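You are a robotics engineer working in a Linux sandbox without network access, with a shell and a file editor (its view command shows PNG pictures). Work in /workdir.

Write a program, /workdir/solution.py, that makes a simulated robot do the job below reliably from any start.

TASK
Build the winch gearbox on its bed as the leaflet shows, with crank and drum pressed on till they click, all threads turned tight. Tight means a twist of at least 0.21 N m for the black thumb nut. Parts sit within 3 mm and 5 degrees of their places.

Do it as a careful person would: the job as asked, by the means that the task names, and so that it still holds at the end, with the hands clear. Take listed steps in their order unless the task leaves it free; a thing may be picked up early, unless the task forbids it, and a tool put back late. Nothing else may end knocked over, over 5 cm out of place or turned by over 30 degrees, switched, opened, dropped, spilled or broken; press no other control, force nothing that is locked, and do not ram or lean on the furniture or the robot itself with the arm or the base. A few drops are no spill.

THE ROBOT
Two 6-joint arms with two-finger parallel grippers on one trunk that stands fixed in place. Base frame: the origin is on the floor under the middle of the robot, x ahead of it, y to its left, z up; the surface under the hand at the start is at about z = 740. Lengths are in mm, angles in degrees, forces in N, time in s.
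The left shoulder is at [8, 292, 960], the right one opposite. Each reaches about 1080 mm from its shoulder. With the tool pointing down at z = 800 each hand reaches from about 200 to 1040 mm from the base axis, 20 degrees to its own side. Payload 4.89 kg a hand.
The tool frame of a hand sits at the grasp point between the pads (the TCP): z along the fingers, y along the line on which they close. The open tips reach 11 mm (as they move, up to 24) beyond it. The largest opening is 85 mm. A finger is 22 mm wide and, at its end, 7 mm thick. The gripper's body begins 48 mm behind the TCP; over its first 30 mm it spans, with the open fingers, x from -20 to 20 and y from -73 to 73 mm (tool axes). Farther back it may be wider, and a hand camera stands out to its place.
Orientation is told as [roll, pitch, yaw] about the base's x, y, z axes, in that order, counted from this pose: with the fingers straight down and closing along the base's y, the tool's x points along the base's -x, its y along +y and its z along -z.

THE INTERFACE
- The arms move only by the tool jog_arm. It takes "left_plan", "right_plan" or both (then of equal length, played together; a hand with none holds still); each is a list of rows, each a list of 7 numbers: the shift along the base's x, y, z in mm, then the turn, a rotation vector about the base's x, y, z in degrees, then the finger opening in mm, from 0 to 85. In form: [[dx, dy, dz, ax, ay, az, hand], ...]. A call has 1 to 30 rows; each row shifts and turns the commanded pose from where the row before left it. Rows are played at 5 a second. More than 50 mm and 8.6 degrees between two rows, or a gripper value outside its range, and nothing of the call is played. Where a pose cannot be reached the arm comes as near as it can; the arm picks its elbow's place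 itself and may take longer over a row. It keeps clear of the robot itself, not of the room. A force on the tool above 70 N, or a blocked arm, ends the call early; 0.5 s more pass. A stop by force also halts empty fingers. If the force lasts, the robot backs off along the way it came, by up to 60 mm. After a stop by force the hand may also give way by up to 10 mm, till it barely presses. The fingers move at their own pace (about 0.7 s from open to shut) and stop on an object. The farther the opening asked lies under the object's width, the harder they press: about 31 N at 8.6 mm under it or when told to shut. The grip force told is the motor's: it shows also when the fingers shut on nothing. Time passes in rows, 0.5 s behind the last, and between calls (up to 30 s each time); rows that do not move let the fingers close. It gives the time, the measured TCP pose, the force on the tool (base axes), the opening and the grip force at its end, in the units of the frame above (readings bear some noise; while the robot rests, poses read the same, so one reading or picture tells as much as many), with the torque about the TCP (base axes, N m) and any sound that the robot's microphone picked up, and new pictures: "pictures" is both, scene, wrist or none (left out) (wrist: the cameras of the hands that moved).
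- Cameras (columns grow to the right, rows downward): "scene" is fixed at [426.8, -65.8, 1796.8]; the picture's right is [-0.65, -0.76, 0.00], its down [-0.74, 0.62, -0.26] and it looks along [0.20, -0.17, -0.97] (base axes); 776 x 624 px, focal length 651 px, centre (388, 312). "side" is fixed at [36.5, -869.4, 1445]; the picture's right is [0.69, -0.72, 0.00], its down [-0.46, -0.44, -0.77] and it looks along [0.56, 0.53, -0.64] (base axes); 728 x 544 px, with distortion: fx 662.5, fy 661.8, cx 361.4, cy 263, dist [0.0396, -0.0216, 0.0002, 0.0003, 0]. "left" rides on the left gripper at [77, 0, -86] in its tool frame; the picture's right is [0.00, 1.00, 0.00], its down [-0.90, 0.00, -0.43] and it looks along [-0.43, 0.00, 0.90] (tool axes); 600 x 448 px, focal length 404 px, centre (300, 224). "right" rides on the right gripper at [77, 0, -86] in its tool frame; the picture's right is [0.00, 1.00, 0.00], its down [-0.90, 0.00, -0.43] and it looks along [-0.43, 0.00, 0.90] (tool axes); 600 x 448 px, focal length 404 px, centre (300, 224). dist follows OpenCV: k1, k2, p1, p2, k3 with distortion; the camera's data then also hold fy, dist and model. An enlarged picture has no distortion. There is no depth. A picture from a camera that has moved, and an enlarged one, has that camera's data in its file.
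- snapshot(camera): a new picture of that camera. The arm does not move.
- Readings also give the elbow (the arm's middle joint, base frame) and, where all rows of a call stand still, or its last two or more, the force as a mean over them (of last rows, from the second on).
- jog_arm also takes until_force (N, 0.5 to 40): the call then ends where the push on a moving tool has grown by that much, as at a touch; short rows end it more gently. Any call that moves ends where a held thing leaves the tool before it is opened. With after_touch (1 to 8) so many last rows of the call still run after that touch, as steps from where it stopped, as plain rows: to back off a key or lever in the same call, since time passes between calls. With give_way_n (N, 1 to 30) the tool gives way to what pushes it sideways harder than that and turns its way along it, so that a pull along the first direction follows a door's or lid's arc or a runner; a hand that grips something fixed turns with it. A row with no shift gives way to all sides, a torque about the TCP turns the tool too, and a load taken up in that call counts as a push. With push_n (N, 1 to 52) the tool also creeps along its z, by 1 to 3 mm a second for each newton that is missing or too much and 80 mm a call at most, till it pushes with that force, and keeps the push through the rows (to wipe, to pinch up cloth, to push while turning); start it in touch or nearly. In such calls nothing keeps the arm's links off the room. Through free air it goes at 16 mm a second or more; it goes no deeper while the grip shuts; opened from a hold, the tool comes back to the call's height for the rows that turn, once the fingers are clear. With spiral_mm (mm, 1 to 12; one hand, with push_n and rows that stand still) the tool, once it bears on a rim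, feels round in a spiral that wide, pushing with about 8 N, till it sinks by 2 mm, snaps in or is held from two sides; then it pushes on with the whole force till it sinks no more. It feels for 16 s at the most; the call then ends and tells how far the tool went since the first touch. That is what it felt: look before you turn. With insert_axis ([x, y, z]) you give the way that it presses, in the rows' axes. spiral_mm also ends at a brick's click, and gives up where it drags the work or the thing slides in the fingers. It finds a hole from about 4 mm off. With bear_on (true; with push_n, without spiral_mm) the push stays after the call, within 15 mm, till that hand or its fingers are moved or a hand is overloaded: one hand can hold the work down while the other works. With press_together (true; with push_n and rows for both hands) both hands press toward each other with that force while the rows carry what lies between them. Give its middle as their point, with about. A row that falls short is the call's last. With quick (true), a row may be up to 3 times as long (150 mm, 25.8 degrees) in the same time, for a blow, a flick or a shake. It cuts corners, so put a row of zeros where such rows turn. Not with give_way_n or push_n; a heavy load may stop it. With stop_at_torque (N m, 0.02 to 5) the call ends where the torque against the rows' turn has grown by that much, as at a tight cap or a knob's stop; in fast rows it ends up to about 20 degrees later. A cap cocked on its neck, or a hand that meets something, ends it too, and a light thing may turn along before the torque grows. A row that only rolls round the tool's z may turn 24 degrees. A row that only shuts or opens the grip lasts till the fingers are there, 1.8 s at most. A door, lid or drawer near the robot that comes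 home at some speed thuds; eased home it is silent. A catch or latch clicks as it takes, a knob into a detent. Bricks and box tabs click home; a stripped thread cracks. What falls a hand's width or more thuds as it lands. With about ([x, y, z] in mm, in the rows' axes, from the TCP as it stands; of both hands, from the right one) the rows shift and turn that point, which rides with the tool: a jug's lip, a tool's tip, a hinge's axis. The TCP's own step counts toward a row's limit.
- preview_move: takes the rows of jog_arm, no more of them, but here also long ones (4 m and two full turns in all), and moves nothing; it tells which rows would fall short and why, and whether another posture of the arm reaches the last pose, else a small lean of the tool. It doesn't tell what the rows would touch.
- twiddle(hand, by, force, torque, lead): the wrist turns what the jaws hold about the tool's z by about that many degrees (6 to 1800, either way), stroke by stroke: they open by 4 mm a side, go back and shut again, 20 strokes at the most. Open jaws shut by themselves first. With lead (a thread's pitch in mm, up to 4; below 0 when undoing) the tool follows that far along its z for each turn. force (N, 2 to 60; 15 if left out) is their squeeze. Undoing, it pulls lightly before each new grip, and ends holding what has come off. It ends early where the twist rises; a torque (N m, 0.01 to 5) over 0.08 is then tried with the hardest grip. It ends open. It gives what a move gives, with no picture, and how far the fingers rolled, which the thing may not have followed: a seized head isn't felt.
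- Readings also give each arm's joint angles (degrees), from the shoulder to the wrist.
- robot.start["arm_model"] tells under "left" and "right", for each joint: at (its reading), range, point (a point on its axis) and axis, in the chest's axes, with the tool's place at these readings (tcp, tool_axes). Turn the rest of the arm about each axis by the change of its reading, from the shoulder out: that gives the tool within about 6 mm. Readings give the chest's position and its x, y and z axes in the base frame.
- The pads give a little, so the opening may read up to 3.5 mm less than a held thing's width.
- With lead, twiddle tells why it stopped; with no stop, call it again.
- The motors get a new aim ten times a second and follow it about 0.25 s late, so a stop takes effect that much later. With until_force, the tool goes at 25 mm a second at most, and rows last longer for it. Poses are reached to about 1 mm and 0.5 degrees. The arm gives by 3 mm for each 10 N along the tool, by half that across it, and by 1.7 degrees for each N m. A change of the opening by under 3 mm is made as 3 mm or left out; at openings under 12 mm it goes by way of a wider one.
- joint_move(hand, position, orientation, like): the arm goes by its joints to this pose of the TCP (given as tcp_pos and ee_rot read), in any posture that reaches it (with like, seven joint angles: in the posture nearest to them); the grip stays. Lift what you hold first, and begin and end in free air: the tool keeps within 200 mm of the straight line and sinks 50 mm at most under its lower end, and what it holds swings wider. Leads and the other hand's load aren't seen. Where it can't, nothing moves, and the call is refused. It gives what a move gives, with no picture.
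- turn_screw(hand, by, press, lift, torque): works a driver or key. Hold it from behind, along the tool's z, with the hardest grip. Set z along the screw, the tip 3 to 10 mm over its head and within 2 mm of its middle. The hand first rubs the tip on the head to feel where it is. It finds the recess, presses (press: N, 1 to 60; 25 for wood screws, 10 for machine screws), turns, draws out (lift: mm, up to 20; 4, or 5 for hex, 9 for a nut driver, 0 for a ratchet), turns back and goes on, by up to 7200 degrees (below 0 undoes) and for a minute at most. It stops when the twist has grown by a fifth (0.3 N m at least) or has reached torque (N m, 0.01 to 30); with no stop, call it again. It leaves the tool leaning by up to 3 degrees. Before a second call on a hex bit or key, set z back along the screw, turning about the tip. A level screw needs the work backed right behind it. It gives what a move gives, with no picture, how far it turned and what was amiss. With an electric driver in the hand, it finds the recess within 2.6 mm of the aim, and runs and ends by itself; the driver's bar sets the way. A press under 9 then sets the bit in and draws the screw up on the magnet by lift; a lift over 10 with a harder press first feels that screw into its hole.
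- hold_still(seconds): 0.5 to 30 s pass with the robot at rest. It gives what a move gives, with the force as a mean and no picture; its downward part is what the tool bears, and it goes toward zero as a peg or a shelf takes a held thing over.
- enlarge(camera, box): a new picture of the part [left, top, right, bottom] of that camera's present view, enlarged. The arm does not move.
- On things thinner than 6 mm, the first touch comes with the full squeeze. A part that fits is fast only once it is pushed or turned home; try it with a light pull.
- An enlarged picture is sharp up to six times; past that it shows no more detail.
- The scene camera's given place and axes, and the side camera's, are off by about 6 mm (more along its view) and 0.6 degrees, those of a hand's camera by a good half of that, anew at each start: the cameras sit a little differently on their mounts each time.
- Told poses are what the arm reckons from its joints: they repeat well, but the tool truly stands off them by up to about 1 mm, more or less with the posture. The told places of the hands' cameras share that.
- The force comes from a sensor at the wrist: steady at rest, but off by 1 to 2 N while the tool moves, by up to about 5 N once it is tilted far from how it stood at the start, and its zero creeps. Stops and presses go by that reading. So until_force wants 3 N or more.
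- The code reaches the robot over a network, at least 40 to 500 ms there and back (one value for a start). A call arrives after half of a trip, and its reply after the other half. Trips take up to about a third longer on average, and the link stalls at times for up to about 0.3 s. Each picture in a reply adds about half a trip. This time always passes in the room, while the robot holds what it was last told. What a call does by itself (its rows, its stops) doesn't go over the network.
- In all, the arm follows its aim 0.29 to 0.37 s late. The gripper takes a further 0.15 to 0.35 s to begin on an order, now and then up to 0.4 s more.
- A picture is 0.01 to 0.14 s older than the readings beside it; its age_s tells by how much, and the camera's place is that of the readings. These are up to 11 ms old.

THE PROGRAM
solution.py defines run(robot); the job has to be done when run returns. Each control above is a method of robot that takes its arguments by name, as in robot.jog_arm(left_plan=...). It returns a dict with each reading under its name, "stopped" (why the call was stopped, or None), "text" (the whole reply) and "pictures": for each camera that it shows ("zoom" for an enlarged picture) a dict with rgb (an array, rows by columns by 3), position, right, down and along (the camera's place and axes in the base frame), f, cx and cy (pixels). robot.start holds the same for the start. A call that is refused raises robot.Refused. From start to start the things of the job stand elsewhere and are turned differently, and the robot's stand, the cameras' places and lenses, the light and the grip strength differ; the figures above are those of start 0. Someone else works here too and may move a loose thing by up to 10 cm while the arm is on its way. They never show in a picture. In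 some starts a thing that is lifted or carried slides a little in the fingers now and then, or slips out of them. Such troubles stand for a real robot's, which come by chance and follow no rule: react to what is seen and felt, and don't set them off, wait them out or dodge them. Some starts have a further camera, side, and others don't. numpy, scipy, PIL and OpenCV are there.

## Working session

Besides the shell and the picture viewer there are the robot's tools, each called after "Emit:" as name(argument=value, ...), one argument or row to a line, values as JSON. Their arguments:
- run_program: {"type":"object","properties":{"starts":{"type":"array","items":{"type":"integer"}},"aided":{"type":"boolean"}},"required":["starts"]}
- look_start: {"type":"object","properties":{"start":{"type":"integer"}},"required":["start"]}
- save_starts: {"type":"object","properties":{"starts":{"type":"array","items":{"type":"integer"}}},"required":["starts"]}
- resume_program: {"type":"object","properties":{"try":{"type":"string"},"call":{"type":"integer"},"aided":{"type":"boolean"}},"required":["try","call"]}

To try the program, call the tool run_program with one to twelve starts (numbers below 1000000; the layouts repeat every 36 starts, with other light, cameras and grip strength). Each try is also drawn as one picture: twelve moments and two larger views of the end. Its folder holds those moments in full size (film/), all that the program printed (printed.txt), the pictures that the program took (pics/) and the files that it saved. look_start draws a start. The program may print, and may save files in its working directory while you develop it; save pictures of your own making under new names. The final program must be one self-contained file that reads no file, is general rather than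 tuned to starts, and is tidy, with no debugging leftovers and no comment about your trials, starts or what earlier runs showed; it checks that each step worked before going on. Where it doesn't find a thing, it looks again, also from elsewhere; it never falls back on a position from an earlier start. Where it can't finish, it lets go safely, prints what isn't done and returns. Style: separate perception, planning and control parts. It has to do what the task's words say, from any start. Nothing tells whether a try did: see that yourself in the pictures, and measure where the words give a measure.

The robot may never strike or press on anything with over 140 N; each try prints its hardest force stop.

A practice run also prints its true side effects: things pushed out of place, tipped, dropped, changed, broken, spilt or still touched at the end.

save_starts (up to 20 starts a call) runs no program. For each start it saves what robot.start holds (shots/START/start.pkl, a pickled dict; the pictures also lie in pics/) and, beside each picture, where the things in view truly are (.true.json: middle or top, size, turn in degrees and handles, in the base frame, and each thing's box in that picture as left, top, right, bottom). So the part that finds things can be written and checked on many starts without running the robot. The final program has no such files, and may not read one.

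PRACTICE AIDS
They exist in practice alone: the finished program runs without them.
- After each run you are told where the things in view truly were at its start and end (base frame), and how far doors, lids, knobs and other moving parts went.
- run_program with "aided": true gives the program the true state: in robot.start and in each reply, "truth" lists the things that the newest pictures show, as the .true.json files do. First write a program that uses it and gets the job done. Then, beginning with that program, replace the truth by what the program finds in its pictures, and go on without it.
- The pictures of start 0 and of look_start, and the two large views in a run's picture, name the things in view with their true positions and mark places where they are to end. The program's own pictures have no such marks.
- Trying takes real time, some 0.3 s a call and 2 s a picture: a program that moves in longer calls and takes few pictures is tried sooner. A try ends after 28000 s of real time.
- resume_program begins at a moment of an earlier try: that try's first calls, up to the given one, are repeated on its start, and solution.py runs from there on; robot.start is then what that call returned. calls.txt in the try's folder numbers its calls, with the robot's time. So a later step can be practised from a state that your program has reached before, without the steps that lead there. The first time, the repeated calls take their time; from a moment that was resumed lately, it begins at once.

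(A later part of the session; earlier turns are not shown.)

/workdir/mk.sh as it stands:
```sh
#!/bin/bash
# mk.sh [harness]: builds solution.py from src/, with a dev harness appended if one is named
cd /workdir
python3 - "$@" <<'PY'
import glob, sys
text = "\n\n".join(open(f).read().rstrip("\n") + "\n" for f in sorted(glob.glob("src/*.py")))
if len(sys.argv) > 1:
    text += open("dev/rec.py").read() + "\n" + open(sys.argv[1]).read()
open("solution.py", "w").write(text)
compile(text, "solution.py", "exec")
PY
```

```bash
cd /workdir; cat src/30_plan*
```

```text
# ======================================================================================
# Planning: reach and room
# ======================================================================================

TIGHT, EASY, WIDE = 2.5, 7.0, 13.0    # sideways margins round obstacles
HEADROOM = 10.0                       # kept over obstacles on the way
TRAVEL_HEIGHT = 62.0                  # over the bench, where no loose part stands higher
CARRY_HEIGHT = 8.0                    # the same for a held part, which should not have far to fall
CLIMB = 0.8                           # the slope on which a way rises to an obstacle
BACK_OFF = 75.0                       # from a grip to the place from which the hand looks at it
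RELEASE_GAP = 10.0                    # by which the fingers open to let go
DROP_HEIGHT = 3.0                     # from which a part may settle on the bench
DOME = np.vstack([-UP, circle(0.6, -0.8, 8), circle(0.92, -0.38, 12)])


def arm_posture(hand, stances):
    """For each stance: how much reach the arm has to spare (below 0 where it can't take it), points along
    its wrist and forearm, and the yaw that the stance has when the last joint stays within its range."""
    axes = tool_axes(stances)
    wrist = stances[:, :3] - HAND_LENGTH * axes[:, :, 2] - SHOULDERS[hand]
    swing = np.arcsin(np.clip(WRIST_OFFSETS[hand] / np.hypot(wrist[:, 0], wrist[:, 1]), -1, 1))
    azimuth = np.degrees(np.arctan2(wrist[:, 1], wrist[:, 0]) - swing)
    side = heading(azimuth + 90)
    pivot = np.cross(axes[:, :, 2], side)
    bend = np.linalg.norm(pivot, axis=1, keepdims=True)
    pivot /= np.maximum(bend, 1e-6)
    knuckle = wrist - WRIST_LINK * pivot
    cuff = knuckle - WRIST_OFFSETS[hand] * side
    span = np.linalg.norm(cuff, axis=1, keepdims=True)
    along = (UPPER_ARM ** 2 - FOREARM ** 2 + span ** 2) / (2 * span)
    elbow = (along * cuff + np.sqrt(np.maximum(UPPER_ARM ** 2 - along ** 2, 0)) * np.cross(cuff, side)) / span
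    twist = np.degrees(np.arctan2((pivot * axes[:, :, 1]).sum(1), -(pivot * axes[:, :, 0]).sum(1)))
    apart = [np.linalg.norm((wrist + SHOULDERS[hand] - place[OTHER[hand]][:3])[:, :2], axis=1) - room
             for place, room in ((SHOULDERS, 300), (PARKED, 210))]
    spare = np.min([813 - span[:, 0], span[:, 0] - 210, 300 * (bend[:, 0] - 0.35), 3 * (168 - np.abs(twist)),
                    (cuff * heading(azimuth)).sum(1) - 120, *apart], 0)
    links = np.stack([knuckle, (knuckle + cuff) / 2] + [cuff + t * (elbow - cuff) for t in (0, 0.2, 0.4, 0.6)], 1)
    return spare, links + SHOULDERS[hand], azimuth - twist + wrapped(stances[:, YAW] - azimuth + twist)


def unwound(hand, stance):
    return np.append(stance[:YAW], arm_posture(hand, np.array([stance], float))[2])


def backed_off(stances, by):
    stances = np.array(stances, float)
    stances[..., :3] -= by * tool_axes(stances)[..., 2]
    return stances


def between(start, goal):
    """Stances closely spaced on the straight way."""
    count = int(max(np.linalg.norm((goal - start)[:3]) / 12, np.linalg.norm((goal - start)[3:]) / 5)) + 2
    return np.linspace(start, goal, count)


def surface_points(bodies, spacing):
    points = []
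    for body in bodies:
        hull, n = ConvexHull(body), int(np.ptp(body, axis=0).max() / spacing) + 1
        weights = np.array([(i, j, n - i - j) for i in range(n + 1) for j in range(n + 1 - i)]) / n
        dense = (weights @ body[hull.simplices]).reshape(-1, 3)
        points += [body[hull.vertices], dense[np.unique(np.round(dense / spacing), axis=0, return_index=True)[1]]]
    return np.vstack(points)


@cache
def finger_points(opening):
    bodies = finger_bodies(opening)
    return np.vstack([surface_points(bodies[:2], 7), surface_points(bodies[2:], 13)])


@cache
def wrist_points():
    return surface_points(WRIST_BODIES, 22)


@cache
def part_points(kind):
    return surface_points(kind.bodies, 10)


class Relief:
    """The height of all that stands on the bench, on a grid."""
    LOW, STEP, SHAPE = np.array([0.0, -1200.0]), 2.0, (800, 1200)

    def __init__(self, table, things):
        self.table, self.heights, self._grown = table, np.full(self.SHAPE, table, np.float32), {}
        for thing in things:
            for body in thing.bodies():
                self._add(body)

    def _cells(self, points):
        cells = np.rint((points[..., :2] - self.LOW) / self.STEP).astype(int)
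        return np.clip(cells[..., 0], 0, self.SHAPE[0] - 1), np.clip(cells[..., 1], 0, self.SHAPE[1] - 1)

    def _add(self, body):
        (i0, i1), (j0, j1) = self._cells(np.array([body.min(0), body.max(0)]))
        places = self.LOW + self.STEP * grid(np.arange(i0, i1 + 1), np.arange(j0, j1 + 1))
        faces = ConvexHull(body).equations
        slopes = np.where(np.abs(faces[:, 2]) < 1e-6, 1e-6, faces[:, 2])
        limits = -(places @ faces[:, :2].T + faces[:, 3]) / slopes
        top, bottom = limits[:, slopes > 0].min(1), limits[:, slopes < 0].max(1)
        window = self.heights[i0:i1 + 1, j0:j1 + 1]
        window[:] = np.maximum(window, np.where(top >= bottom, top, -np.inf).reshape(window.shape))

    def under(self, points, margin):
        """The greatest height within the margin round each point."""
        if margin not in self._grown:
            cells = np.arange(-int(margin / self.STEP), int(margin / self.STEP) + 1) * self.STEP
            self._grown[margin] = cv2.dilate(self.heights, np.uint8(np.hypot(cells, cells[:, None]) <= margin + 0.5))
        return self._grown[margin][self._cells(points)]

    def levels(self, point):
        """The heights on which something at this point could lie, the bench first."""
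        return sorted({self.table, *np.round(self.under(point + circle(10), 0), 1)})

    def drop(self, thing, margin=EASY):
        """How far the thing could sink; below 0 if it stands in or close by something."""
        points = thing.pose(part_points(thing.kind))
        return (points[:, 2] - self.under(points, margin)).min()

    def covers(self, thing):
        """Whether some of the thing lies under something that it would catch in rising."""
        points = thing.pose(part_points(thing.kind))
        return self.under(points, 0).max() > points[:, 2].max() + 5

    def gap(self, stances, points, margin, floor=0.0):
        """For each stance, how far the tool with these points of its frame could still sink."""
        placed = points @ tool_axes(stances).swapaxes(1, 2) + stances[:, None, :3]
        return (placed[..., 2] - np.maximum(self.under(placed, margin), self.table + floor)).min(1)

    def arm_gap(self, hand, stances, margin):
        """The same for wrist, hand camera and forearm."""
        links = (arm_posture(hand, stances)[1][:, :, None] + 56 * DOME).reshape(len(stances), -1, 3)
        return np.minimum((links[..., 2] - self.under(links, margin)).min(1), self.gap(stances, wrist_points(), margin))

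    def open_tracks(self, start, goal, area):
        """Pairs of turning points for ways that keep within the area and pass over few things, best first."""
        def cost(a, b):
            points = a[..., None, :] + np.linspace(0, 1, 40)[:, None] * (b - a)[..., None, :]
            risky = sum(self.under(points, margin) > self.table + 1 for margin in (WIDE, 2 * WIDE, 3 * WIDE))
            outside = ((points < area[0]) | (points > area[1]))[..., :2].any(-1)
            return np.linalg.norm(b - a, axis=-1) * (1 + (2 * risky + 6 * outside).mean(-1))

        start, goal = start[:3], np.append(goal[:2], start[2])
        firsts = np.vstack([start, grid(*(np.arange(a, b, 35) for a, b in zip(area[0][:2], area[1][:2])), start[2:])])
        seconds = np.vstack([goal, goal + circle(100, count=16)])
        totals = cost(start, firsts)[:, None] + cost(firsts[:, None], seconds) + cost(seconds, goal)
        return [(firsts[k // len(seconds)], seconds[k % len(seconds)]) for k in np.argsort(totals, axis=None)[:60:3]]

    def route(self, hand, start, goal, points, area=None):
        """Stances that lead from start to goal clear of everything. For a held part give the area:
        it then goes low and over bare bench as far as it can."""
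        start, goal = unwound(hand, start), unwound(hand, goal)
        near = (start + goal) / 2
        near[:2] += 0.2 * (SHOULDERS[hand] - near[:3])[:2]
        detours = [[], [np.append(start[:3], goal[3:])], [np.append(goal[:3], start[3:])], [near],
                   [np.append(near[:3], start[3:]), np.append(near[:3], goal[3:])]]
        if area is not None:
            low = np.array([*goal[:2], min(start[2], goal[2]), *goal[3:]])
            detours = [[np.append(first, start[3:]), np.append(second, goal[3:]), low]
                       for first, second in self.open_tracks(start, goal, area)] + detours
        best = (-25.0, None)
        for margin, detour in itertools.product((WIDE, EASY), detours):
            corners = [start, *detour] + ([] if len(detour) == 3 else [goal])
            track = np.vstack([between(a, b) for a, b in zip(corners, corners[1:])])
            gap = np.minimum(self.gap(track, points, margin, TRAVEL_HEIGHT if area is None else CARRY_HEIGHT),
                             self.arm_gap(hand, track, margin))
            run = np.append(0, np.cumsum(np.linalg.norm(np.diff(track, axis=0) * [1, 1, 0, 2, 2, 2], axis=1)))
            ramps = track[:, 2] - gap + HEADROOM - CLIMB * np.maximum(np.abs(run[:, None] - run) - 12, 0)
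            track[:, 2] = np.maximum(track[:, 2], ramps.max(1))
            best = max(best, (arm_posture(hand, track)[0].min(), [*track, goal]), key=lambda option: option[0])
            if best[0] > 0:
                break
        if not best[1]:
            raise Trouble(f"no free way for the {hand} hand")
        return best[1]

    def viewpoint(self, hand, target, distance, yaw, slant):
        """A stance from which the hand camera sees the target over the finger tips, as nearly as
        can be from that distance, towards that yaw and that far from straight down."""
        aim = CAMERA_TILT / 2
        options = grid(aim - slant + np.arange(-48, 25, 6), yaw + np.arange(-180, 180, 15),
                       distance * np.array([1, 1.25, 1.6, 2]))
        stances = np.column_stack([np.zeros((len(options), 4)), options[:, :2]])
        axes = tool_axes(stances)
        rays = axes @ [-np.sin(np.radians(aim)), 0, np.cos(np.radians(aim))]
        stances[:, :3] = target - options[:, 2:] * rays - axes @ CAMERA_AT
        costs = np.abs(options - [aim - slant, yaw, 0]) @ [1, 0.5, 40 / distance]
        usable = (arm_posture(hand, stances)[0] > 5) & (np.abs(options[:, 0]) < 50)
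        for k in np.flatnonzero(usable)[np.argsort(costs[usable])]:
            stance = stances[k:k + 1]
            if min(self.gap(stance, finger_points(FULL_OPENING), WIDE, TRAVEL_HEIGHT),
                   self.arm_gap(hand, stance, WIDE)) > HEADROOM:
                return stance[0], costs[k]
        return None, np.inf


# ======================================================================================
# Planning: how to take a part and where to put it
# ======================================================================================

@dataclass(eq=False)
class Grip:
    tool: Pose      # in the part's frame
    width: float
    exact: bool     # whether it holds the part truly enough to put it in
    cost: float


@dataclass
class Transfer:
    hand: str
    source: Pose    # of the part
    grip: Grip
    opening: float
    goal: Pose      # of the part
    seats: bool     # whether the goal is its seat

    def stances(self):
        return list(stances_for([self.source, self.goal], self.grip.tool))


@cache
def part_faces(kind):
    return [ConvexHull(body).equations for body in kind.bodies]


def fingers_clear(kind, tool, width):
    """Whether the fingers can close to that width without touching the part before."""
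    fingers = tool(np.vstack([finger_points(width + gap) for gap in (4, 12, 24)]))
    return all((fingers @ faces[:, :3].T + faces[:, 3]).max(1).min() > 1 for faces in part_faces(kind))


@cache
def girth_grips(kind, steepest):
    """All ways in which the pads can hold the part across its axis, best first.
    The fingers come from at most `steepest` off that axis."""
    tilts = [(lean, 0) for lean in np.arange(-180, 180, 7.5) if abs(lean) <= steepest]
    tilts += [(0, roll) for roll in (-24, -18, -12, -6, 6, 12, 18, 24) if kind.period]
    rises, grips = (0, 3, -3, 4.5, 6, 10, -7) + (14, 18, 23) * (steepest > 90), []
    for (rank, girth), (lean, roll), side in itertools.product(enumerate(kind.girths), tilts, kind.sides):
        axes, depth = tool_axes([0, 0, 0, roll, lean, side]), tip_depth(girth.width)
        frame = Pose.level([girth.x, 0, 0], side)
        flanks = frame(grid([0], [-girth.width / 2, girth.width / 2], np.linspace(girth.low, girth.high, 41)))
        corner = PAD_HALF_WIDTH * abs(axes[2, 0]) + girth.width / 2 * abs(axes[2, 1])
        for offset, rise in itertools.product(np.linspace(-9, 9, 9 if girth.width < 12 else 5), rises):
            tool = Pose(frame([offset, 0, girth.tips + rise + corner]) - depth * axes[:, 2], axes)
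            tool = tool.shifted(axes[:, 1] * tool.inverse()(flanks.mean(0))[1])
            x, _, z = tool.inverse()(flanks).T
            covered = ((np.abs(x) <= PAD_HALF_WIDTH - 1)
                       & (z <= depth - 0.5 * abs(axes[2, 0])) & (z >= depth - PAD_LENGTH))
            bite = covered.reshape(2, -1).mean(1).min() * (girth.high - girth.low)
            if bite >= (2 if kind is BRIDGE else 3.5) and fingers_clear(kind, tool, girth.width):
                wanting = max(min(girth.high - max(girth.low, girth.tips), 10) - bite, 0)
                cost = (abs(lean) + 3 * abs(roll) + min(abs(wrapped(side, 180)), 30) + abs(rise) + offset ** 2 / 4
                        + 3 * wanting + 20 * rank)
                squares_it = not roll or (kind is BRIDGE and abs(roll) <= 12 and bite >= 7.5)
                grips.append(Grip(tool, girth.width, not rank and bite >= 3.5 and squares_it, cost))
    return sorted(grips, key=lambda grip: grip.cost)


@cache
def end_grips(kind):
    """The ways to hold a lying part by its two ends."""
    turns, grips = range(90, 450, 30 if kind.period else 180), []
    for turn, offset, bite in itertools.product(turns, (0, -5, 5, -8, 8, -10, 10), (2.5, 6)):
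        axes = tool_axes([0, 0, 0, 90, 0, turn])
        tool = Pose(UP * kind.height / 2 + axes @ [offset, 0, bite - tip_depth(kind.height)], axes)
        if fingers_clear(kind, tool, kind.height):
            grips.append(Grip(tool, kind.height, False, 3 * abs(offset) - bite))
    return sorted(grips, key=lambda grip: grip.cost)


def stances_for(poses, tool):
    return np.array([stance_of(pose @ tool) for pose in poses])


def alike(kind, pose):
    """The poses in which the part looks just as in this one."""
    ends = [pose] + [flipped(kind, pose)] * bool(kind.reversible and pose.axes[2, 2] < 0.7)
    return [end @ Pose.level([0, 0, 0], turn) for end in ends for turn in np.arange(0, 360, kind.period or 15)]


def stance_costs(relief, hand, stances, width, opening, lift):
    """How awkward it is to grip or let go in each stance, with room for that lift; infinite where
    it cannot be done."""
    costs = np.full(len(stances), np.inf)
    usable = np.flatnonzero(tool_axes(stances)[:, 2, 2] < -0.42)
    if len(usable):
        moved = [stances[usable], backed_off(stances[usable], BACK_OFF), raised(stances[usable], lift)]
        spare = np.full(len(stances), -1.0)
        spare[usable] = arm_posture(hand, np.vstack(moved))[0].reshape(3, -1).min(0)
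        usable = np.flatnonzero(spare > 0)
    for apart, back in ((opening, 0), (width, 0), (opening, 25), (opening, 50), (opening, BACK_OFF)):
        if len(usable):
            placed = backed_off(stances[usable], back)
            usable = usable[(relief.gap(placed, finger_points(apart), TIGHT) > 0.4)
                            & (relief.arm_gap(hand, placed, EASY) > 5)]
    if len(usable):
        cramped = sum(relief.gap(stances[usable], finger_points(opening), wider) < 0.4 for wider in (EASY, WIDE))
        cramped += relief.arm_gap(hand, stances[usable], WIDE) < 2 * HEADROOM
        costs[usable] = 15 * cramped + np.maximum(12 - spare[usable], 0) + 0.5 * np.abs(stances[usable, ROLL])
    return costs


def shunning(stances, failed):
    """Extra costs for the stances that are like those in which something went wrong before."""
    offsets = stances[:, None] - np.reshape(failed, (-1, 6))
    offsets[..., YAW] = wrapped(offsets[..., YAW])
    return 30 * np.exp(-np.linalg.norm(offsets, axis=-1) / 30).sum(1)


def free_spots(relief, spots, near):
    """Of these bare spots, some with room all round and within easy reach of the right hand."""
    reach = np.linalg.norm((spots - SHOULDERS["right"])[:, :2], axis=1)
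    spots = spots[(reach > 400) & (reach < 820) & (relief.under(spots, 52) <= relief.table + 1)]
    spots, chosen = spots[np.argsort(np.linalg.norm(spots - near, axis=1))], []
    for spot in spots:
        if all(np.linalg.norm(spot - other) > 45 for other in chosen):
            chosen.append(spot)
    return chosen[:25]


def standing(kind, spots, attitudes, relief):
    """Poses of the part on the bench at these spots, tilted in one of these ways, in which it touches nothing."""
    points, poses = part_points(kind), []
    for spot, axes, yaw in itertools.product(spots, attitudes, np.arange(0, 360, 30)):
        pose = Pose(np.zeros(3), turned(UP * yaw) @ axes)
        pose = pose.shifted(spot - pose(UP * kind.height / 2) * [1, 1, 0] - UP * pose(points)[:, 2].min())
        if relief.under(pose(points), WIDE).max() <= relief.table + 1:
            poses.append(pose)
    return poses


def leanings(kind, tilt):
    """The ways in which the part can lean by that much. With its arm up the crank would tip on to its head."""
    turns = np.arange(0, kind.period, 90) if tilt and kind.period else [0]
    return [axes for axes in (turned(tilt * heading(turn + 90)) for turn in turns) if axes[2, 0] < 0.6]


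def handy(relief, kind, poses):
    """Of these poses of a lying part, those in which the right hand can take it at a slant from its
    top end, as it must to stand it up."""
    stances = np.array([[*pose(UP * kind.height / 2) + 30 * UP, 0, lean, bearing(pose.axes[:, 2]) + turn]
                        for pose in poses for lean, turn in ((48, 0), (-48, 180))]).reshape(-1, 6)
    costs = stance_costs(relief, "right", stances, 0, 40, 70).reshape(-1, 2).min(1)
    return [pose for pose, cost in zip(poses, costs) if cost < 10] or poses


def destinations(relief, thing, seat_pose, spots):
    """Where the thing may go next, best first: whether that is its seat, its poses there, and the grips
    for it. A part that cannot be stood up in one go is set down leaning, so that it tips the rest
    of the way, or else brought into the open as it lies."""
    kind = thing.kind
    if thing.upright or kind is AXLE:
        grips = [grip for grip in girth_grips(kind, 60 if kind is AXLE else 23) if grip.exact]
        yield True, alike(kind, seat_pose), grips
    near = free_spots(relief, spots, thing.middle)
    if kind is AXLE:
        grips, goals = girth_grips(kind, 120), handy(relief, kind, standing(kind, near, [turned([0, 90, 0])], relief))
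    elif thing.upright:
        grips, goals = girth_grips(kind, 60), standing(kind, near, [np.eye(3)], relief)
    else:
        grips, goals = girth_grips(kind, 180), handy(relief, kind, standing(kind, near, [thing.pose.axes], relief))
        for tilt in (0, 15, 35, 55, 70, 90):
            if tilt < max(thing.tilt - 40, 1):
                yield False, standing(kind, near[:6], leanings(kind, tilt), relief), grips
    yield False, goals, grips
    yield False, goals, end_grips(kind)


def plan_transfer(relief, thing, seat_pose, spots, yaw_now, failed):
    """The easiest way to bring the thing to its seat with the right hand, or else with either hand
    to a handier place; None if there is none. It shuns the stances that have failed, and never picks
    from one that has failed twice."""
    sources = alike(thing.kind, thing.pose)

    @cache
    def picks_with(grip, hand, opening):
        picks, lift = stances_for(sources, grip.tool), 70 if thing.kind is AXLE else 45
        shunned = shunning(picks, failed)
        shunned[shunned > 50] = np.inf
        return picks, stance_costs(relief, hand, picks, grip.width, opening, lift) + shunned

    for seats, goals, grips in destinations(relief, thing, seat_pose, spots):
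        best = (np.inf, None)
        for grip, hand, gap in itertools.product(grips if goals else [], ["right"] + ["left"] * (not seats), (22, 10)):
            cost = grip.cost + 25 * (hand == "left") + 20 * (gap < 22)
            if cost >= best[0]:
                continue
            picks, pick_costs = picks_with(grip, hand, grip.width + gap)
            if cost + pick_costs.min() >= best[0]:
                continue
            places = raised(stances_for(goals, grip.tool), 0 if seats else DROP_HEIGHT)
            place_costs = stance_costs(relief, hand, places, grip.width, grip.width + RELEASE_GAP, 70)
            place_costs += shunning(places, failed)
            place_costs += 0.02 * np.linalg.norm(places[:, :3] - thing.middle, axis=1) * (not seats)
            pick_yaws, place_yaws = arm_posture(hand, picks)[2], arm_posture(hand, places)[2]
            totals = (cost + (pick_costs + 0.02 * np.abs(pick_yaws - yaw_now))[:, None] + place_costs
                      + 0.04 * np.abs(pick_yaws[:, None] - place_yaws))
            i, j = np.unravel_index(np.argmin(totals), totals.shape)
            if totals[i, j] < best[0]:
                best = (totals[i, j], Transfer(hand, sources[i], grip, grip.width + gap, goals[j], seats))
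        if best[1]:
            return best[1]
    return None


def plan_drag(relief, thing):
    """How shut finger tips can bear on the thing and drag it towards the open: the hand, its stance
    and the shift. None if they cannot get at it."""
    points = thing.pose(part_points(thing.kind))

    def crowding(shift):
        way = points + np.linspace(0, 1, 10)[:, None, None] * shift
        blocked = (relief.under(way, 0) > way[..., 2] + 3).sum(1).max()
        near = [relief.under(way[-1], margin) > relief.table + 1 for margin in (EASY, WIDE, 2 * WIDE, 3 * WIDE)]
        return 0.1 * blocked + np.mean(near)

    places = points[np.unique(np.round(points[:, :2] / 8), axis=0, return_index=True)[1]]
    stances = np.array([[*place, 0, lean, yaw]
                        for place, lean, yaw in itertools.product(places, (0, 20, -20), range(-180, 180, 30))])
    tips = finger_points(0)[finger_points(0)[:, 2] > tip_depth(0) - 1]
    stances[:, :3] -= tip_depth(0) * tool_axes(stances)[:, :, 2]
    stances[:, 2] -= Relief(relief.table, [thing]).gap(stances, tips, 0)
    shifts = np.vstack([circle(length, count=16) for length in (20, 35, 50)])
    for shift in sorted(shifts, key=crowding)[:8]:
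        for hand in ("right", "left"):
            costs = np.linalg.norm((stances[:, :3] - thing.middle)[:, :2], axis=1) + np.abs(stances[:, LEAN])
            for share in (0, 0.5, 1):
                usable = costs < np.inf
                on_the_way = stances[usable] + np.append(share * shift, [0, 0, 0])
                costs[usable] += stance_costs(relief, hand, on_the_way, 0, 0, 45) / 3
            if costs.min() < np.inf:
                return hand, stances[np.argmin(costs)], shift
    return None


def settled_hold(measured, grip):
    """The part's pose in the tool frame once the pads have centred and squared it."""
    error = measured @ grip
    lean = Rotation.from_matrix(error.axes).as_rotvec(degrees=True)[1]
    return Pose(error.at * [1, 0, 1], turned([0, lean, 0])) @ grip.inverse()
```

```bash
cd /workdir; cat src/40_arm* src/45_scout*
```

```text
# ======================================================================================
# Control: the arms
# ======================================================================================

ROW_SHIFT, ROW_TURN, MOST_ROWS = 45.0, 7.5, 30
FEELING_STEP, FEELING_FORCE = 3.0, 8.0


def rows_through(stances):
    poses = [tool_pose(stance) for stance in stances]
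    return [[*(b.at - a.at), *Rotation.from_matrix(b.axes @ a.axes.T).as_rotvec(degrees=True)]
            for a, b in zip(poses, poses[1:])]


def rows_along(way, pace):
    """Rows for the way through these stances, slowing down at its ends and at sharp corners."""
    corners = [way[0]]
    for stance in way[1:]:
        if np.abs(stance - corners[-1]).max() > 0.2:
            corners.append(stance)
    steps = np.diff(corners, axis=0) / np.repeat([ROW_SHIFT, ROW_TURN], 3) / pace
    lengths = np.linalg.norm(steps, axis=1)
    marks = np.append(0, np.cumsum(lengths))
    bends = np.linalg.norm(np.diff(steps / lengths[:, None], axis=0), axis=1)
    halts, stops = [0, *marks[1:-1][bends > 0.72], marks[-1]], [0]
    for a, b in zip(halts, halts[1:]):
        count = int(np.ceil(b - a)) + 2
        shares = np.minimum(np.minimum(np.arange(1, count + 1), np.arange(count, 0, -1)), 3)
        stops += list(a + (b - a) * np.cumsum(shares) / shares.sum())
    return rows_through(np.column_stack([np.interp(stops, marks, values) for values in np.transpose(corners)]))


class Arm:
    """One arm with its gripper and its camera."""

    def __init__(self, robot, hand):
        self.robot, self.hand, self.reading = robot, hand, robot.start
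        self.opening, self.heard = FULL_OPENING, ""
        self.lens = robot.start["pictures"][hand]
        self.camera = self.pose.inverse() @ camera_pose(self.lens)
        self.mount, self.gains = Pose(np.zeros(3)), white_balance(self.lens["rgb"], np.ones(3))

    @property
    def stance(self):
        return unwound(self.hand, np.append(self.reading[f"{self.hand}_tcp_pos"], self.reading[f"{self.hand}_ee_rot"]))

    @property
    def pose(self):
        return tool_pose(self.stance)

    @property
    def width(self):
        return self.reading[f"{self.hand}_width"]

    def call(self, control, **given):
        """Runs a control, and gives the reason why it stopped early, if it did."""
        try:
            self.reading = getattr(self.robot, control)(**given)
        except self.robot.Refused as refusal:
            raise Trouble(f"{control} was refused: {refusal}")
        self.heard += f" {self.reading.get('heard') or ''}"
        return self.reading["stopped"]

    def jog(self, rows, **options):
        plan = [[*map(float, row), float(self.opening)] for row in rows]
        return self.call("jog_arm", **{f"{self.hand}_plan": plan}, **options)

    def follow(self, way, pace=1.0):
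        """Moves through free air along these stances, and makes up for what is missing at the end."""
        for rest in (way, way[-1:]):
            rows = rows_along([self.stance, *rest], pace)
            for part in np.array_split(rows, len(rows) // (MOST_ROWS - 1) + 1):
                stopped = self.jog([*part, np.zeros(6)])
                if stopped:
                    raise Trouble(stopped)
            if np.linalg.norm((self.stance - way[-1])[:3]) < 2.5:
                return
        raise Trouble(f"the {self.hand} hand did not get where it was sent")

    def feel(self, goal):
        """Moves slowly towards the goal till it touches something. Gives the way that is left."""
        start, goal = self.stance, unwound(self.hand, goal)
        count = int(np.clip(np.linalg.norm((goal - start)[:3]) / FEELING_STEP, 1, MOST_ROWS))
        self.jog(rows_through(np.linspace(start, goal, count + 1)), until_force=FEELING_FORCE)
        return np.linalg.norm((self.stance - goal)[:3])

    def press(self, force, turns, **options):
        """Pushes straight down with that force for as many rows as there are turns about the upright."""
        self.jog([[0, 0, 0, 0, 0, turn] for turn in turns], push_n=force, insert_axis=[0, 0, -1], **options)

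    def grip(self, opening):
        self.opening = min(opening, FULL_OPENING)
        self.jog([np.zeros(6)])

    def back_off(self, by=BACK_OFF):
        self.follow([backed_off(self.stance, by)], pace=0.5)

    def look(self, point=None, size=0.0):
        """A new view: the whole picture, or the part that shows so many mm round the point."""
        whole = np.array(self.lens["rgb"].shape[1::-1])
        corner, extent = np.zeros(2), whole
        if point is not None:
            camera = self.pose @ self.camera @ self.mount
            extent = whole * np.clip(size * self.lens["f"] / np.linalg.norm(point - camera.at) / whole[1], 0.25, 1)
            corner = np.clip(project(self.lens, camera, point) - extent / 2, 0, whole - extent)
        window = [int(round(value)) for value in (*corner, *(corner + extent))]
        picture = self.robot.enlarge(camera=self.hand, box=window)["pictures"]["zoom"]
        if point is None:
            self.gains = white_balance(picture["rgb"], self.gains)
        fingers = [self.pose(body) for body in finger_bodies(self.width, 0.5)]
        return View(picture, self.mount, white_balance(picture["rgb"], self.gains), fingers)


@dataclass
class Bench:
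    """What is known about the things on the bench."""
    bed: Pose = field(default_factory=lambda: Pose.level(UP * BENCH_TOP))
    fixed: list = field(default_factory=list)
    loose: list = field(default_factory=list)
    fitted: list = field(default_factory=list)
    missing: list = field(default_factory=list)     # each with the pose in which it was last known
    spots: np.ndarray = None

    @property
    def table(self):
        return self.bed.at[2]

    def things(self, but=None):
        return [thing for thing in self.fixed + self.loose + self.fitted if thing is not but]

    def relief(self, but=None):
        return Relief(self.table, self.things(but))

    def racked(self, thing):
        """Whether it is an axle that stands in the rack."""
        return thing.kind is AXLE and thing.upright and abs(thing.pose.at[2] - self.table - RACK_FLOOR) < 2

    def pinned(self, thing):
        """Whether it stands in the rack or over a seat, so that it can only be lifted out."""
        x, y, _ = self.bed.inverse()(thing.pose.at)
        return self.racked(thing) or (thing.upright and any(np.hypot(x - seat.x, y) < 5 for seat in STEPS))

    def file(self, thing, under=None):
        """Moves the thing to that list, or takes it out of all."""
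        for things in (self.fixed, self.loose, self.fitted, self.missing):
            things[:] = [other for other in things if other is not thing] + [thing] * (things is under)


class Hands:
    """Moves either arm about the bench while the other one waits out of the way."""

    def __init__(self, robot, bench):
        self.arms, self.bench = {hand: Arm(robot, hand) for hand in ("left", "right")}, bench

    def travel(self, arm, stance, load=None):
        """`load` is the held thing, with its pose in the tool frame."""
        points = [finger_points(round(arm.width))]
        points.append(load.pose(part_points(load.kind)) if load else finger_points(round(arm.opening)))
        area = self.bench.bed.at + CARRY_AREA if load else None
        way = self.bench.relief().route(arm.hand, arm.stance, stance, np.vstack(points), area)
        arm.follow(way, pace=0.55 if load else 1.0)

    def park(self, but=None):
        for hand, arm in self.arms.items():
            if hand != but and np.abs(arm.stance - PARKED[hand]).max() > 10:
                self.travel(arm, PARKED[hand])

    def send(self, hand, stance, opening):
        self.park(but=hand)
        arm = self.arms[hand]
        arm.opening = min(opening, FULL_OPENING)
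        self.travel(arm, stance)
        return arm
# ======================================================================================
# Control: looking round
# ======================================================================================

SURVEY_DISTANCE = 430.0
# The points, from the bed, at which each hand camera looks in a survey.
SURVEY = {"left": [(260, 540), (20, 540), (-220, 540)],
          "right": [(-220, 170), (-220, -270), (20, -270), (260, -270), (260, 170), (20, 170)]}
SURVEY_SHIFTS = [(0, 0, 0), (-90, 110, 0), (40, -400, 0)]
# Distance, yaw and slant of the views of the bed from which each hand camera is calibrated.
CALIBRATION = {"right": [(280, 0, 12), (190, -90, 12), (200, -150, 12), (190, 0, 30),
                         (180, 0, 0), (190, 90, 12), (200, 150, 12)],
               "left": [(330, -45, 40), (200, -45, 40), (220, -100, 30), (220, 10, 30)]}
SEATED = 2.5    # how far off its seat a part may seem to sit


def view_size(kind):
    """How many mm a close view of such a part should show."""
    return 45 + 2 * max(abs(x) + radius for x, _, radius in kind.rings)


class Scout:
    """Carries the hand cameras about, and keeps what is known of the bench up to date."""

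    def __init__(self, hands, bench):
        self.hands, self.bench = hands, bench

    def view(self, target, distance, yaw=0.0, slant=0.0, size=None, hands=("right", "left")):
        """A list with one view of the target; empty if no hand gets to see it."""
        relief = self.bench.relief()
        options = [(*relief.viewpoint(hand, target, distance, yaw, slant), hand) for hand in hands]
        stance, _, hand = min(options, key=lambda option: option[1] + 40 * (option[2] == "left"))
        if stance is None:
            return []
        try:
            arm = self.hands.send(hand, stance, FULL_OPENING)
        except Trouble:
            return []
        return [arm.look(target, size) if size else arm.look()]

    def survey(self, shift):
        """Views of the whole workplace, by hand."""
        views = {hand: [] for hand in SURVEY}
        for hand, points in SURVEY.items():
            for x, y in points:
                views[hand] += self.view(self.bench.bed.at + [x, y, 0] + shift, SURVEY_DISTANCE, hands=[hand])
        return views

    def explore(self):
        """Finds the bed, what stands round it, and the parts; calibrates the hand cameras on the way."""
        bench = self.bench
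        bench.fixed = [Thing(Kind("unseen", "", [box([200, -1100, 0], [1500, 1100, 275])]), bench.bed)]
        self.hands.park()
        bench.bed = self.look_for_bed()
        surveys = self.survey(SURVEY_SHIFTS[0])
        views = surveys["left"] + surveys["right"]
        self.note_fixtures(views)
        for hand in ("right", "left"):
            mount = self.calibrate_hand(hand)
            for view in surveys[hand]:
                view.remount(mount)
        self.note_fixtures(views)
        bench.spots = find_bare_spots(self.chart(views, CARRY_AREA), bench.table)
        self.note_parts(views)
        for shift in SURVEY_SHIFTS[1:]:
            if any(self.lacking(kind) for kind in KIT):
                self.note_parts(sum(self.survey(shift).values(), []))

    def look_for_bed(self):
        views = []
        for x, y in itertools.product((650, 850, 450), (-300, 50, -600)):
            views += self.view(np.array([x, y, BENCH_TOP]), SURVEY_DISTANCE, slant=10, hands=["right"])
            bed = find_bed(views, BENCH_TOP) if views else None
            if bed:
                return bed
        raise Defeat("the bed is not found")

    def calibrate_hand(self, hand):
        arm, views = self.hands.arms[hand], []
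        for farther in (0, 40):
            for distance, yaw, slant in CALIBRATION[hand]:
                views += self.view(self.bench.bed([0, 0, BUSH_TOP]), distance + farther, yaw, slant, 150, [hand])
            try:
                arm.mount, self.bench.bed = calibrate(views, self.bench.bed, hand == "left")
                return arm.mount
            except Trouble as trouble:
                print(f"{hand} camera: {trouble}")
        if hand == "right":
            raise Defeat("the right hand camera cannot be calibrated")
        return arm.mount

    def chart(self, views, area=OWN_AREA):
        return Chart(views, *(self.bench.bed.at + area))

    def unexplained(self, views, area=OWN_AREA, but=None):
        """The views with only that area of the bench top left in them, and what is not yet known on it."""
        known = [thing for thing in self.bench.things() if thing.kind is not but]
        return [view.less(known, 2.0, self.bench.bed.at + box(*area)) for view in views]

    def known(self, kind):
        return [thing for thing in self.bench.loose if thing.kind is kind]

    def lacking(self, kind):
        return KIT[kind] - sum(thing.kind is kind for thing in self.bench.loose + self.bench.fitted)

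    def note_fixtures(self, views):
        bed = self.bench.bed
        self.bench.fixed = [Thing(kind, bed) for kind in BED] + find_leaflets(views, bed) + find_clutter(views, bed)

    def note_parts(self, views):
        """Looks for the parts that are still lacking, as they were laid out."""
        bench = self.bench
        if self.lacking(BRIDGE):
            pose = find_bridge(self.chart(self.unexplained(views)), bench.table + REST.height)
            if pose:
                self.note(Thing(BRIDGE, pose))
        for kinds in ([SHORT_SPACER, LONG_SPACER, PINION, DOUBLE_GEAR, DRUM_GEAR, CRANK, DRUM], [NUT]):
            wanted = {kind: self.lacking(kind) for kind in kinds if self.lacking(kind)}
            bench.loose += find_parts(self.unexplained(views), wanted, bench.table)
        if self.lacking(AXLE):
            self.note_rack(views)

    def note(self, thing):
        """A bridge that seems to float lies on its rest."""
        if thing.kind is BRIDGE and thing.upright and self.bench.relief().drop(thing, 0) > REST.height - 3:
            self.bench.fixed.append(Thing(REST, thing.pose.shifted(-UP * REST.height)))
        self.bench.loose.append(thing)

    def note_rack(self, views):
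        """Finds the rack, and looks into each of its slots."""
        bench = self.bench
        before = [thing for thing in bench.things() if thing.kind is RACK or bench.racked(thing)]
        pose = find_rack(self.chart(views), bench.table, self.lacking(AXLE) + sum(map(bench.racked, before)))
        axles = []
        for x in RACK_SLOTS if pose else ():
            axle = Thing(AXLE, pose @ Pose.level([x, 0, RACK_FLOOR]))
            for view in self.view(axle.pose(UP * AXLE.height), 190, 0, 10, view_size(AXLE) + 30):
                axles += [Thing(AXLE, seen) for seen in [sight(view, axle, [])] if seen]
        if axles:
            for thing in before:
                bench.file(thing)
            bench.fixed.append(Thing(RACK, pose))
            bench.loose += axles

    def find(self, kind):
        """The loose parts of this kind, after a search if one went missing or none is known."""
        bench, examined = self.bench, []
        lost = [thing for thing in bench.missing if thing.kind is kind]
        near = np.append(lost[0].middle[:2], bench.table) if lost else bench.bed.at
        for shift in [None] * bool(lost) + SURVEY_SHIFTS:
            if self.lacking(kind) and (lost or not self.known(kind)):
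                looks = self.survey(shift).values() if shift else [self.view(near, 340, yaw, 8) for yaw in (0, 120)]
                views = sum(looks, [])
                if views and kind is AXLE and (shift or bench.racked(lost[0])):
                    self.note_rack(views)
                views = self.unexplained(views, BENCH_AREA, but=PLATE)
                for place in likely_places(views, kind, bench.table, near, examined)[:4]:
                    if self.lacking(kind):
                        examined.append(place)
                        self.examine(kind, place)
        for thing in lost:
            bench.file(thing)
        if not self.known(kind):
            raise Defeat(f"no {kind.name} is found")
        return self.known(kind)

    def examine(self, kind, place):
        """Looks at the place from all sides, and notes the part if it is there. In falling it may
        have struck the small parts round it."""
        bench, length = self.bench, np.ptp(np.vstack(kind.bodies), axis=0).max()
        views = sum((self.view(place, 170 + 0.7 * length, yaw, 28, 90 + length) for yaw in (150, 60, -30, -120)), [])
        for other in bench.loose:
            near = np.linalg.norm((other.middle - place)[:2]) < 45 + length / 2
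            if near and other.kind.colour != kind.colour and other.kind not in (AXLE, BRIDGE):
                other.pose = find_again(views, other, bench.things(but=other), bench.relief(but=other).levels)
        relief = bench.relief()
        thing = find_pose(views, kind, place, bench.things(), relief.levels)
        if thing and relief.drop(thing) < REST.height + 3:
            self.note(thing)

    def height_on_pin(self, thing, rises):
        """By how much the thing sits over the pose in which it is believed to be; None if it is gone.
        The right hand has just backed off from it."""
        kind, arm, top = thing.kind, self.hands.arms["right"], thing.pose(UP * thing.kind.height)
        size, distance = view_size(kind), 270 if kind is BRIDGE else 170
        views, yaw = [arm.look(top, size)], arm.stance[YAW]
        for turns in ([-110], [110, 180]):
            for turn in turns:
                views += self.view(top, distance, yaw + turn * np.sign(yaw + 0.1), 25, size, ["right"])
            rise = sight_on_pin(views, kind, thing.pose, rises)
            if rise is not None and abs(rise) <= SEATED:
                break
        return rise
```

```bash
cd /workdir; cat src/50_job*; cat dev/h_main.py; cat dev/rec.py
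```

```text
# ======================================================================================
# Control: the job
# ======================================================================================

ATTEMPTS = 12
HOVER = 14.0                           # over the place where a carried part first touches
SLIDE = 6.5                            # how far a part may have slid out of the fingers unnoticed
WIGGLE = [3] * 4 + [-3] * 8 + [3] * 4  # degrees a row, to let gear teeth find their gaps
PRESSING_FORCES, DRAG_FORCE = (30, 38, 46), 6


@dataclass
class Load:
    """A part in the fingers."""
    arm: Arm
    thing: Thing
    hold: Pose      # in the tool frame
    width: float

    def check(self):
        if self.arm.width < self.width - 5:
            raise Trouble("it slipped out of the fingers")


class Builder:
    """Takes the parts to their seats, one step of the leaflet after the other."""

    def __init__(self, robot):
        self.bench = Bench()
        self.hands = Hands(robot, self.bench)
        self.scout = Scout(self.hands, self.bench)
        self.to_do, self.load = list(STEPS), None

    def build(self):
        self.scout.explore()
        while self.to_do:
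            self.fit(self.to_do[0])
            print(f"done: {self.to_do.pop(0).title}")

    def fit(self, seat):
        failed = []
        for _ in range(ATTEMPTS):
            transfer = None
            try:
                if not self.seated(seat):
                    thing, transfer = self.plan(seat, failed)
                    self.pick(thing, transfer)
                    self.place(transfer, seat)
                for thing in self.seated(seat):
                    self.check_seat(thing, seat)
                    if seat.kind is NUT:
                        self.screw(thing, seat)
                    elif seat.home:
                        self.press_home(thing)
                    return
            except Trouble as trouble:
                print(f"{seat.title}: {trouble}")
                failed += transfer.stances() if transfer else []
                self.let_go(seat)
        raise Defeat(f"gave up on the {seat.title}")

    def seated(self, seat):
        """A list with the part that was put on this seat, if there is one."""
        place = seat.pose(self.bench.bed, seat.rest).at
        return [thing for thing in self.bench.fitted
                if thing.kind is seat.kind and np.linalg.norm((thing.pose.at - place)[:2]) < 5]

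    def plan(self, seat, failed):
        """A part for this seat, fallen ones first, and its way there or else to a handier place.
        One that lies awkwardly is dragged into the open first."""
        bench = self.bench
        for dragged in range(3):
            thing = min(self.scout.find(seat.kind),
                        key=lambda thing: (thing.upright, np.linalg.norm(thing.middle - SHOULDERS["right"])))
            relief = bench.relief(but=thing)
            misses = sum(np.linalg.norm(stance[:3] - thing.middle) < 60 for stance in failed)
            awkward = misses >= 3 or relief.covers(thing)
            if dragged or bench.pinned(thing) or not awkward:
                transfer = plan_transfer(relief, thing, seat.pose(bench.bed, seat.rest), bench.spots,
                                         self.hands.arms["right"].stance[YAW], failed)
                if transfer:
                    return thing, transfer
            bench.file(thing, bench.missing)
            if not bench.pinned(thing):
                failed.clear()
                self.drag(thing, relief)
        raise Trouble("there is no way to take it")

    def drag(self, thing, relief):
        """Bears lightly on the thing with shut finger tips and draws it towards the open."""
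        plan = plan_drag(relief, thing)
        if plan:
            hand, touch, shift = plan
            arm = self.hands.send(hand, raised(touch, 30), 0)
            arm.feel(raised(touch, -5))
            arm.jog([[*shift / 12, 0, 0, 0]] * 12, push_n=DRAG_FORCE, insert_axis=[0, 0, -1])
            arm.back_off()
            thing.pose = thing.pose.shifted(shift)

    def pick(self, thing, transfer):
        bench, grip = self.bench, transfer.grip
        thing.pose = transfer.source
        arm = self.hands.send(transfer.hand, backed_off(stance_of(thing.pose @ grip.tool), BACK_OFF), transfer.opening)
        bench.file(thing, bench.missing)
        if thing.upright:
            pose = sight(arm.look(thing.middle, view_size(thing.kind) + thing.kind.height / 2), thing, bench.things())
            if not pose:
                raise Trouble("it is no longer where it was seen")
            thing.pose = pose
        grasp = unwound(arm.hand, stance_of(thing.pose @ grip.tool))
        arm.follow([backed_off(grasp, 40)], pace=0.5)
        if arm.feel(grasp) > 3:
            arm.back_off()
            raise Trouble("the fingers met something on the way down")
        arm.grip(0)
        if abs(arm.width - grip.width) > 4:
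            arm.grip(transfer.opening)
            arm.back_off()
            raise Trouble("the fingers did not close on it")
        bench.file(thing)
        self.load = Load(arm, thing, settled_hold(arm.pose.inverse() @ thing.pose, grip.tool), grip.width)
        arm.heard = ""

    def place(self, transfer, seat):
        """A part that is set down lying or leaning has to be looked for again."""
        if not transfer.seats:
            self.lower(transfer.goal, 0)
            self.release(transfer.goal, self.bench.loose if self.load.thing.upright else self.bench.missing)
        elif self.lower(transfer.goal, seat.entry - seat.rest) < SLIDE:
            self.release(transfer.goal, self.bench.fitted)
        else:
            raise Trouble("it does not go on to its seat")

    def check_seat(self, thing, seat):
        rise = self.scout.height_on_pin(thing, np.arange(-10 if seat.home else -3, 24))
        if rise is None:
            self.bench.file(thing, self.bench.missing)
            raise Trouble("it is not on its seat")
        thing.pose = thing.pose.shifted(UP * rise * (abs(rise) > SEATED))
        if rise > SEATED:
            self.bench.file(thing, self.bench.loose)
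            raise Trouble(f"it sits {rise} mm too high")

    def lower(self, goal, way):
        """Carries the load over the goal and lowers it by feel; for the last `way` mm it slides
        on a pin or in a hole. Gives by how much it stays short."""
        load, arm, kind = self.load, self.load.arm, self.load.thing.kind
        home = unwound(arm.hand, stance_of(goal @ load.hold.inverse()))
        self.hands.travel(arm, raised(home, way + HOVER), Thing(kind, load.hold))
        place, short = home[:2], np.inf
        for attempt in range(5):
            load.check()
            arm.feel(np.array([*place, home[2] - 5, *home[3:]]))
            before, short = short, arm.stance[2] - home[2]
            if short < 2 or way < 2 or before - 0.5 < short < SLIDE:
                break
            if attempt and short > way - 5:
                arm.press(10, [0] * 5, spiral_mm=5)
            else:
                pin = (goal.at - arm.pose.at) * [1, 1, 0]
                arm.press(10, WIGGLE if kind.toothed else [0] * 8, about=pin.tolist())
            place = arm.stance[:2]
        load.check()
        return short

    def release(self, pose, under):
        load, self.load = self.load, None
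        load.thing.pose = pose
        self.bench.file(load.thing, under)
        load.arm.grip(load.width + RELEASE_GAP)
        load.arm.back_off()

    def let_go(self, seat):
        """Puts a held part back where it came from. One that has slipped out counts as missing,
        unless it may have fallen on to its seat."""
        load, bench = self.load, self.bench
        if not load:
            return
        try:
            load.check()
            short = self.lower(load.thing.pose, -bench.relief().drop(load.thing))
            self.release(load.thing.pose, bench.loose if short < SLIDE else bench.missing)
        except Trouble:
            if self.load:
                self.load, pose = None, load.arm.pose @ load.hold
                fall = seat.pose(bench.bed, seat.rest).at - pose.at
                over_seat = np.linalg.norm(fall[:2]) < 45
                load.thing.pose = pose.shifted(fall * over_seat)
                bench.file(load.thing, bench.fitted if over_seat else bench.missing)
                load.arm.grip(load.width + RELEASE_GAP)

    def screw(self, nut, seat):
        """Turns the nut down its stud till the twist rises to NUT_TORQUE."""
        tips, opening = NUT.girths[0].tips, NUT.girths[0].width + RELEASE_GAP
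        grasp = self.stance_over(nut, tips, opening, but=nut)
        arm = self.hands.send("right", raised(grasp, 25), opening)
        arm.feel(grasp)
        stopped = None
        for _ in range(6):
            stopped = stopped or arm.call("twiddle", hand="right", by=1800, lead=THREAD_PITCH, torque=NUT_TORQUE)
        arm.grip(opening)
        arm.back_off()
        nut.pose = seat.pose(self.bench.bed, seat.home)
        rise = self.scout.height_on_pin(nut, np.arange(-3, 14))
        if rise is None:
            self.bench.file(nut, self.bench.missing)
            raise Trouble("it came off its stud")
        if rise > SEATED or "torque asked" not in (stopped or ""):
            nut.pose = nut.pose.shifted(UP * max(rise, 0))
            raise Trouble(f"it is not tight yet ({stopped})")

    def press_home(self, thing):
        """Presses on the part with shut finger tips till it clicks."""
        touch = self.stance_over(thing, thing.kind.height + 1, 0)
        arm = self.hands.send("right", raised(touch, 20), 0)
        arm.feel(raised(touch, -6))
        for force in PRESSING_FORCES:
            if "snap" not in arm.heard:
                arm.press(force, [0] * 10)
        arm.back_off()
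        if "snap" not in arm.heard:
            raise Trouble("no click was heard")

    def stance_over(self, thing, tips, opening, but=None):
        """The upright stance of the right hand with its tips that high over the thing's foot,
        turned so that it has room."""
        relief, now = self.bench.relief(but), self.hands.arms["right"].stance[YAW]
        at = thing.pose.at + UP * (tips + tip_depth(opening))
        stances = grid(at[:1], at[1:2], at[2:], [0], [0], now + np.arange(-180, 180, 15))
        spare, _, yaws = arm_posture("right", stances)
        cramped = sum(relief.gap(stances, finger_points(opening), margin) < 0 for margin in (TIGHT, EASY))
        return unwound("right", stances[np.argmin(1000 * (spare < 0) + 200 * cramped + np.abs(yaws - now))])


def run(robot):
    builder = Builder(robot)
    try:
        builder.build()
    except (Trouble, Defeat) as trouble:
        print(f"{trouble}. Not done: {', '.join(seat.title for seat in builder.to_do)}")
    try:
        builder.hands.park()
    except Trouble as trouble:
        print(f"the hands are not parked: {trouble}")
# ---------------------------------------------------------------- dev harness: the real program, recorded
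import traceback as _tb, time as _time
_print, _log = print, open('log.txt', 'w')
_state = {}
STOP_AFTER = None


def print(*a):
    r = _state['rec']
    _print(f"[{r._n} t={r.time:.0f}]", *a, file=_log, flush=True)
    if not str(a[0]).startswith('done:'):
        _print(f"[{r._n}]", *a)


def _snapshot(builder):
    b = builder.bench
    out = {name: [(t.kind.name, t.kind.colour, t.kind.bodies if t.kind.name in ('clutter', 'unseen') else None, t.pose.at.copy(), t.pose.axes.copy()) for t in getattr(b, name)]
           for name in ('fixed', 'loose', 'fitted', 'missing')}
    out['bed'] = (b.bed.at.copy(), b.bed.axes.copy())
    out['arms'] = {h: (a.mount.at.copy(), a.mount.axes.copy(), np.array(a.gains), a.opening) for h, a in builder.hands.arms.items()}
    out['to_do'] = len(builder.to_do)
    held = builder.load
    out['held'] = held and (held.arm.hand, held.thing.kind.name, held.hold.at.copy(), held.hold.axes.copy())
    return out


class _Rec(Recorder):
    time = 0.0

    def _save(self, name, given, reply):
        self.time = reply.get('time_s', self.time)
        NOTE.clear()
        if 'builder' in _state:
            NOTE.update(_snapshot(_state['builder']))
        NOTE['stack'] = [f.name for f in _tb.extract_stack() if f.filename.endswith('solution.py')][2:-2]
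        NOTE['cpu'] = _time.process_time()
        Recorder._save(self, name, given, reply)


_Builder = Builder


class Builder(_Builder):
    def __init__(self, robot):
        _Builder.__init__(self, robot)
        _state['builder'] = self
        if STOP_AFTER is not None:
            self.to_do = self.to_do[:STOP_AFTER]


_run = run


def run(robot):
    _state['rec'] = _Rec(robot)
    try:
        _run(_state['rec'])
    except Exception:
        print(_tb.format_exc()[-900:])
    print(f"end, {len(_state['builder'].to_do)} to do, cpu {_time.process_time():.0f}, t {_state['rec'].time:.0f}")


# ---------------------------------------------------------------- dev-only recorder
import pickle as _pickle, os as _os


class Recorder:
    def __init__(self, robot):
        self._robot, self.Refused, self.start, self._n = robot, robot.Refused, robot.start, 0
        self._file = open('rec.pkl', 'wb')
        self._save('start', {}, robot.start)

    def _save(self, name, given, reply):
        r = dict(reply)
        r['pictures'] = {c: dict(p, rgb=cv2.imencode('.jpg', p['rgb'], [cv2.IMWRITE_JPEG_QUALITY, 96, cv2.IMWRITE_JPEG_SAMPLING_FACTOR, cv2.IMWRITE_JPEG_SAMPLING_FACTOR_444])[1]) for c, p in reply.get('pictures', {}).items()}
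        _pickle.dump((self._n, name, given, r, dict(NOTE)), self._file)
        self._file.flush()

    def __getattr__(self, name):
        def call(**given):
            self._n += 1
            reply = getattr(self._robot, name)(**given)
            self._save(name, given, reply)
            return reply
        return call


NOTE = {}
```

```bash
cd /workdir; ./mk.sh; awk 'length>120' solution.py | wc -l; grep -n "open(\|pickle\|truth\|TODO\|debug" solution.py | head; wc -l solution.py; python3 -m pyflakes solution.py 2>&1 | head; cp solution.py dev/final_a.py
```

```text
0
2035 solution.py
python3.13: No module named pyflakes
```

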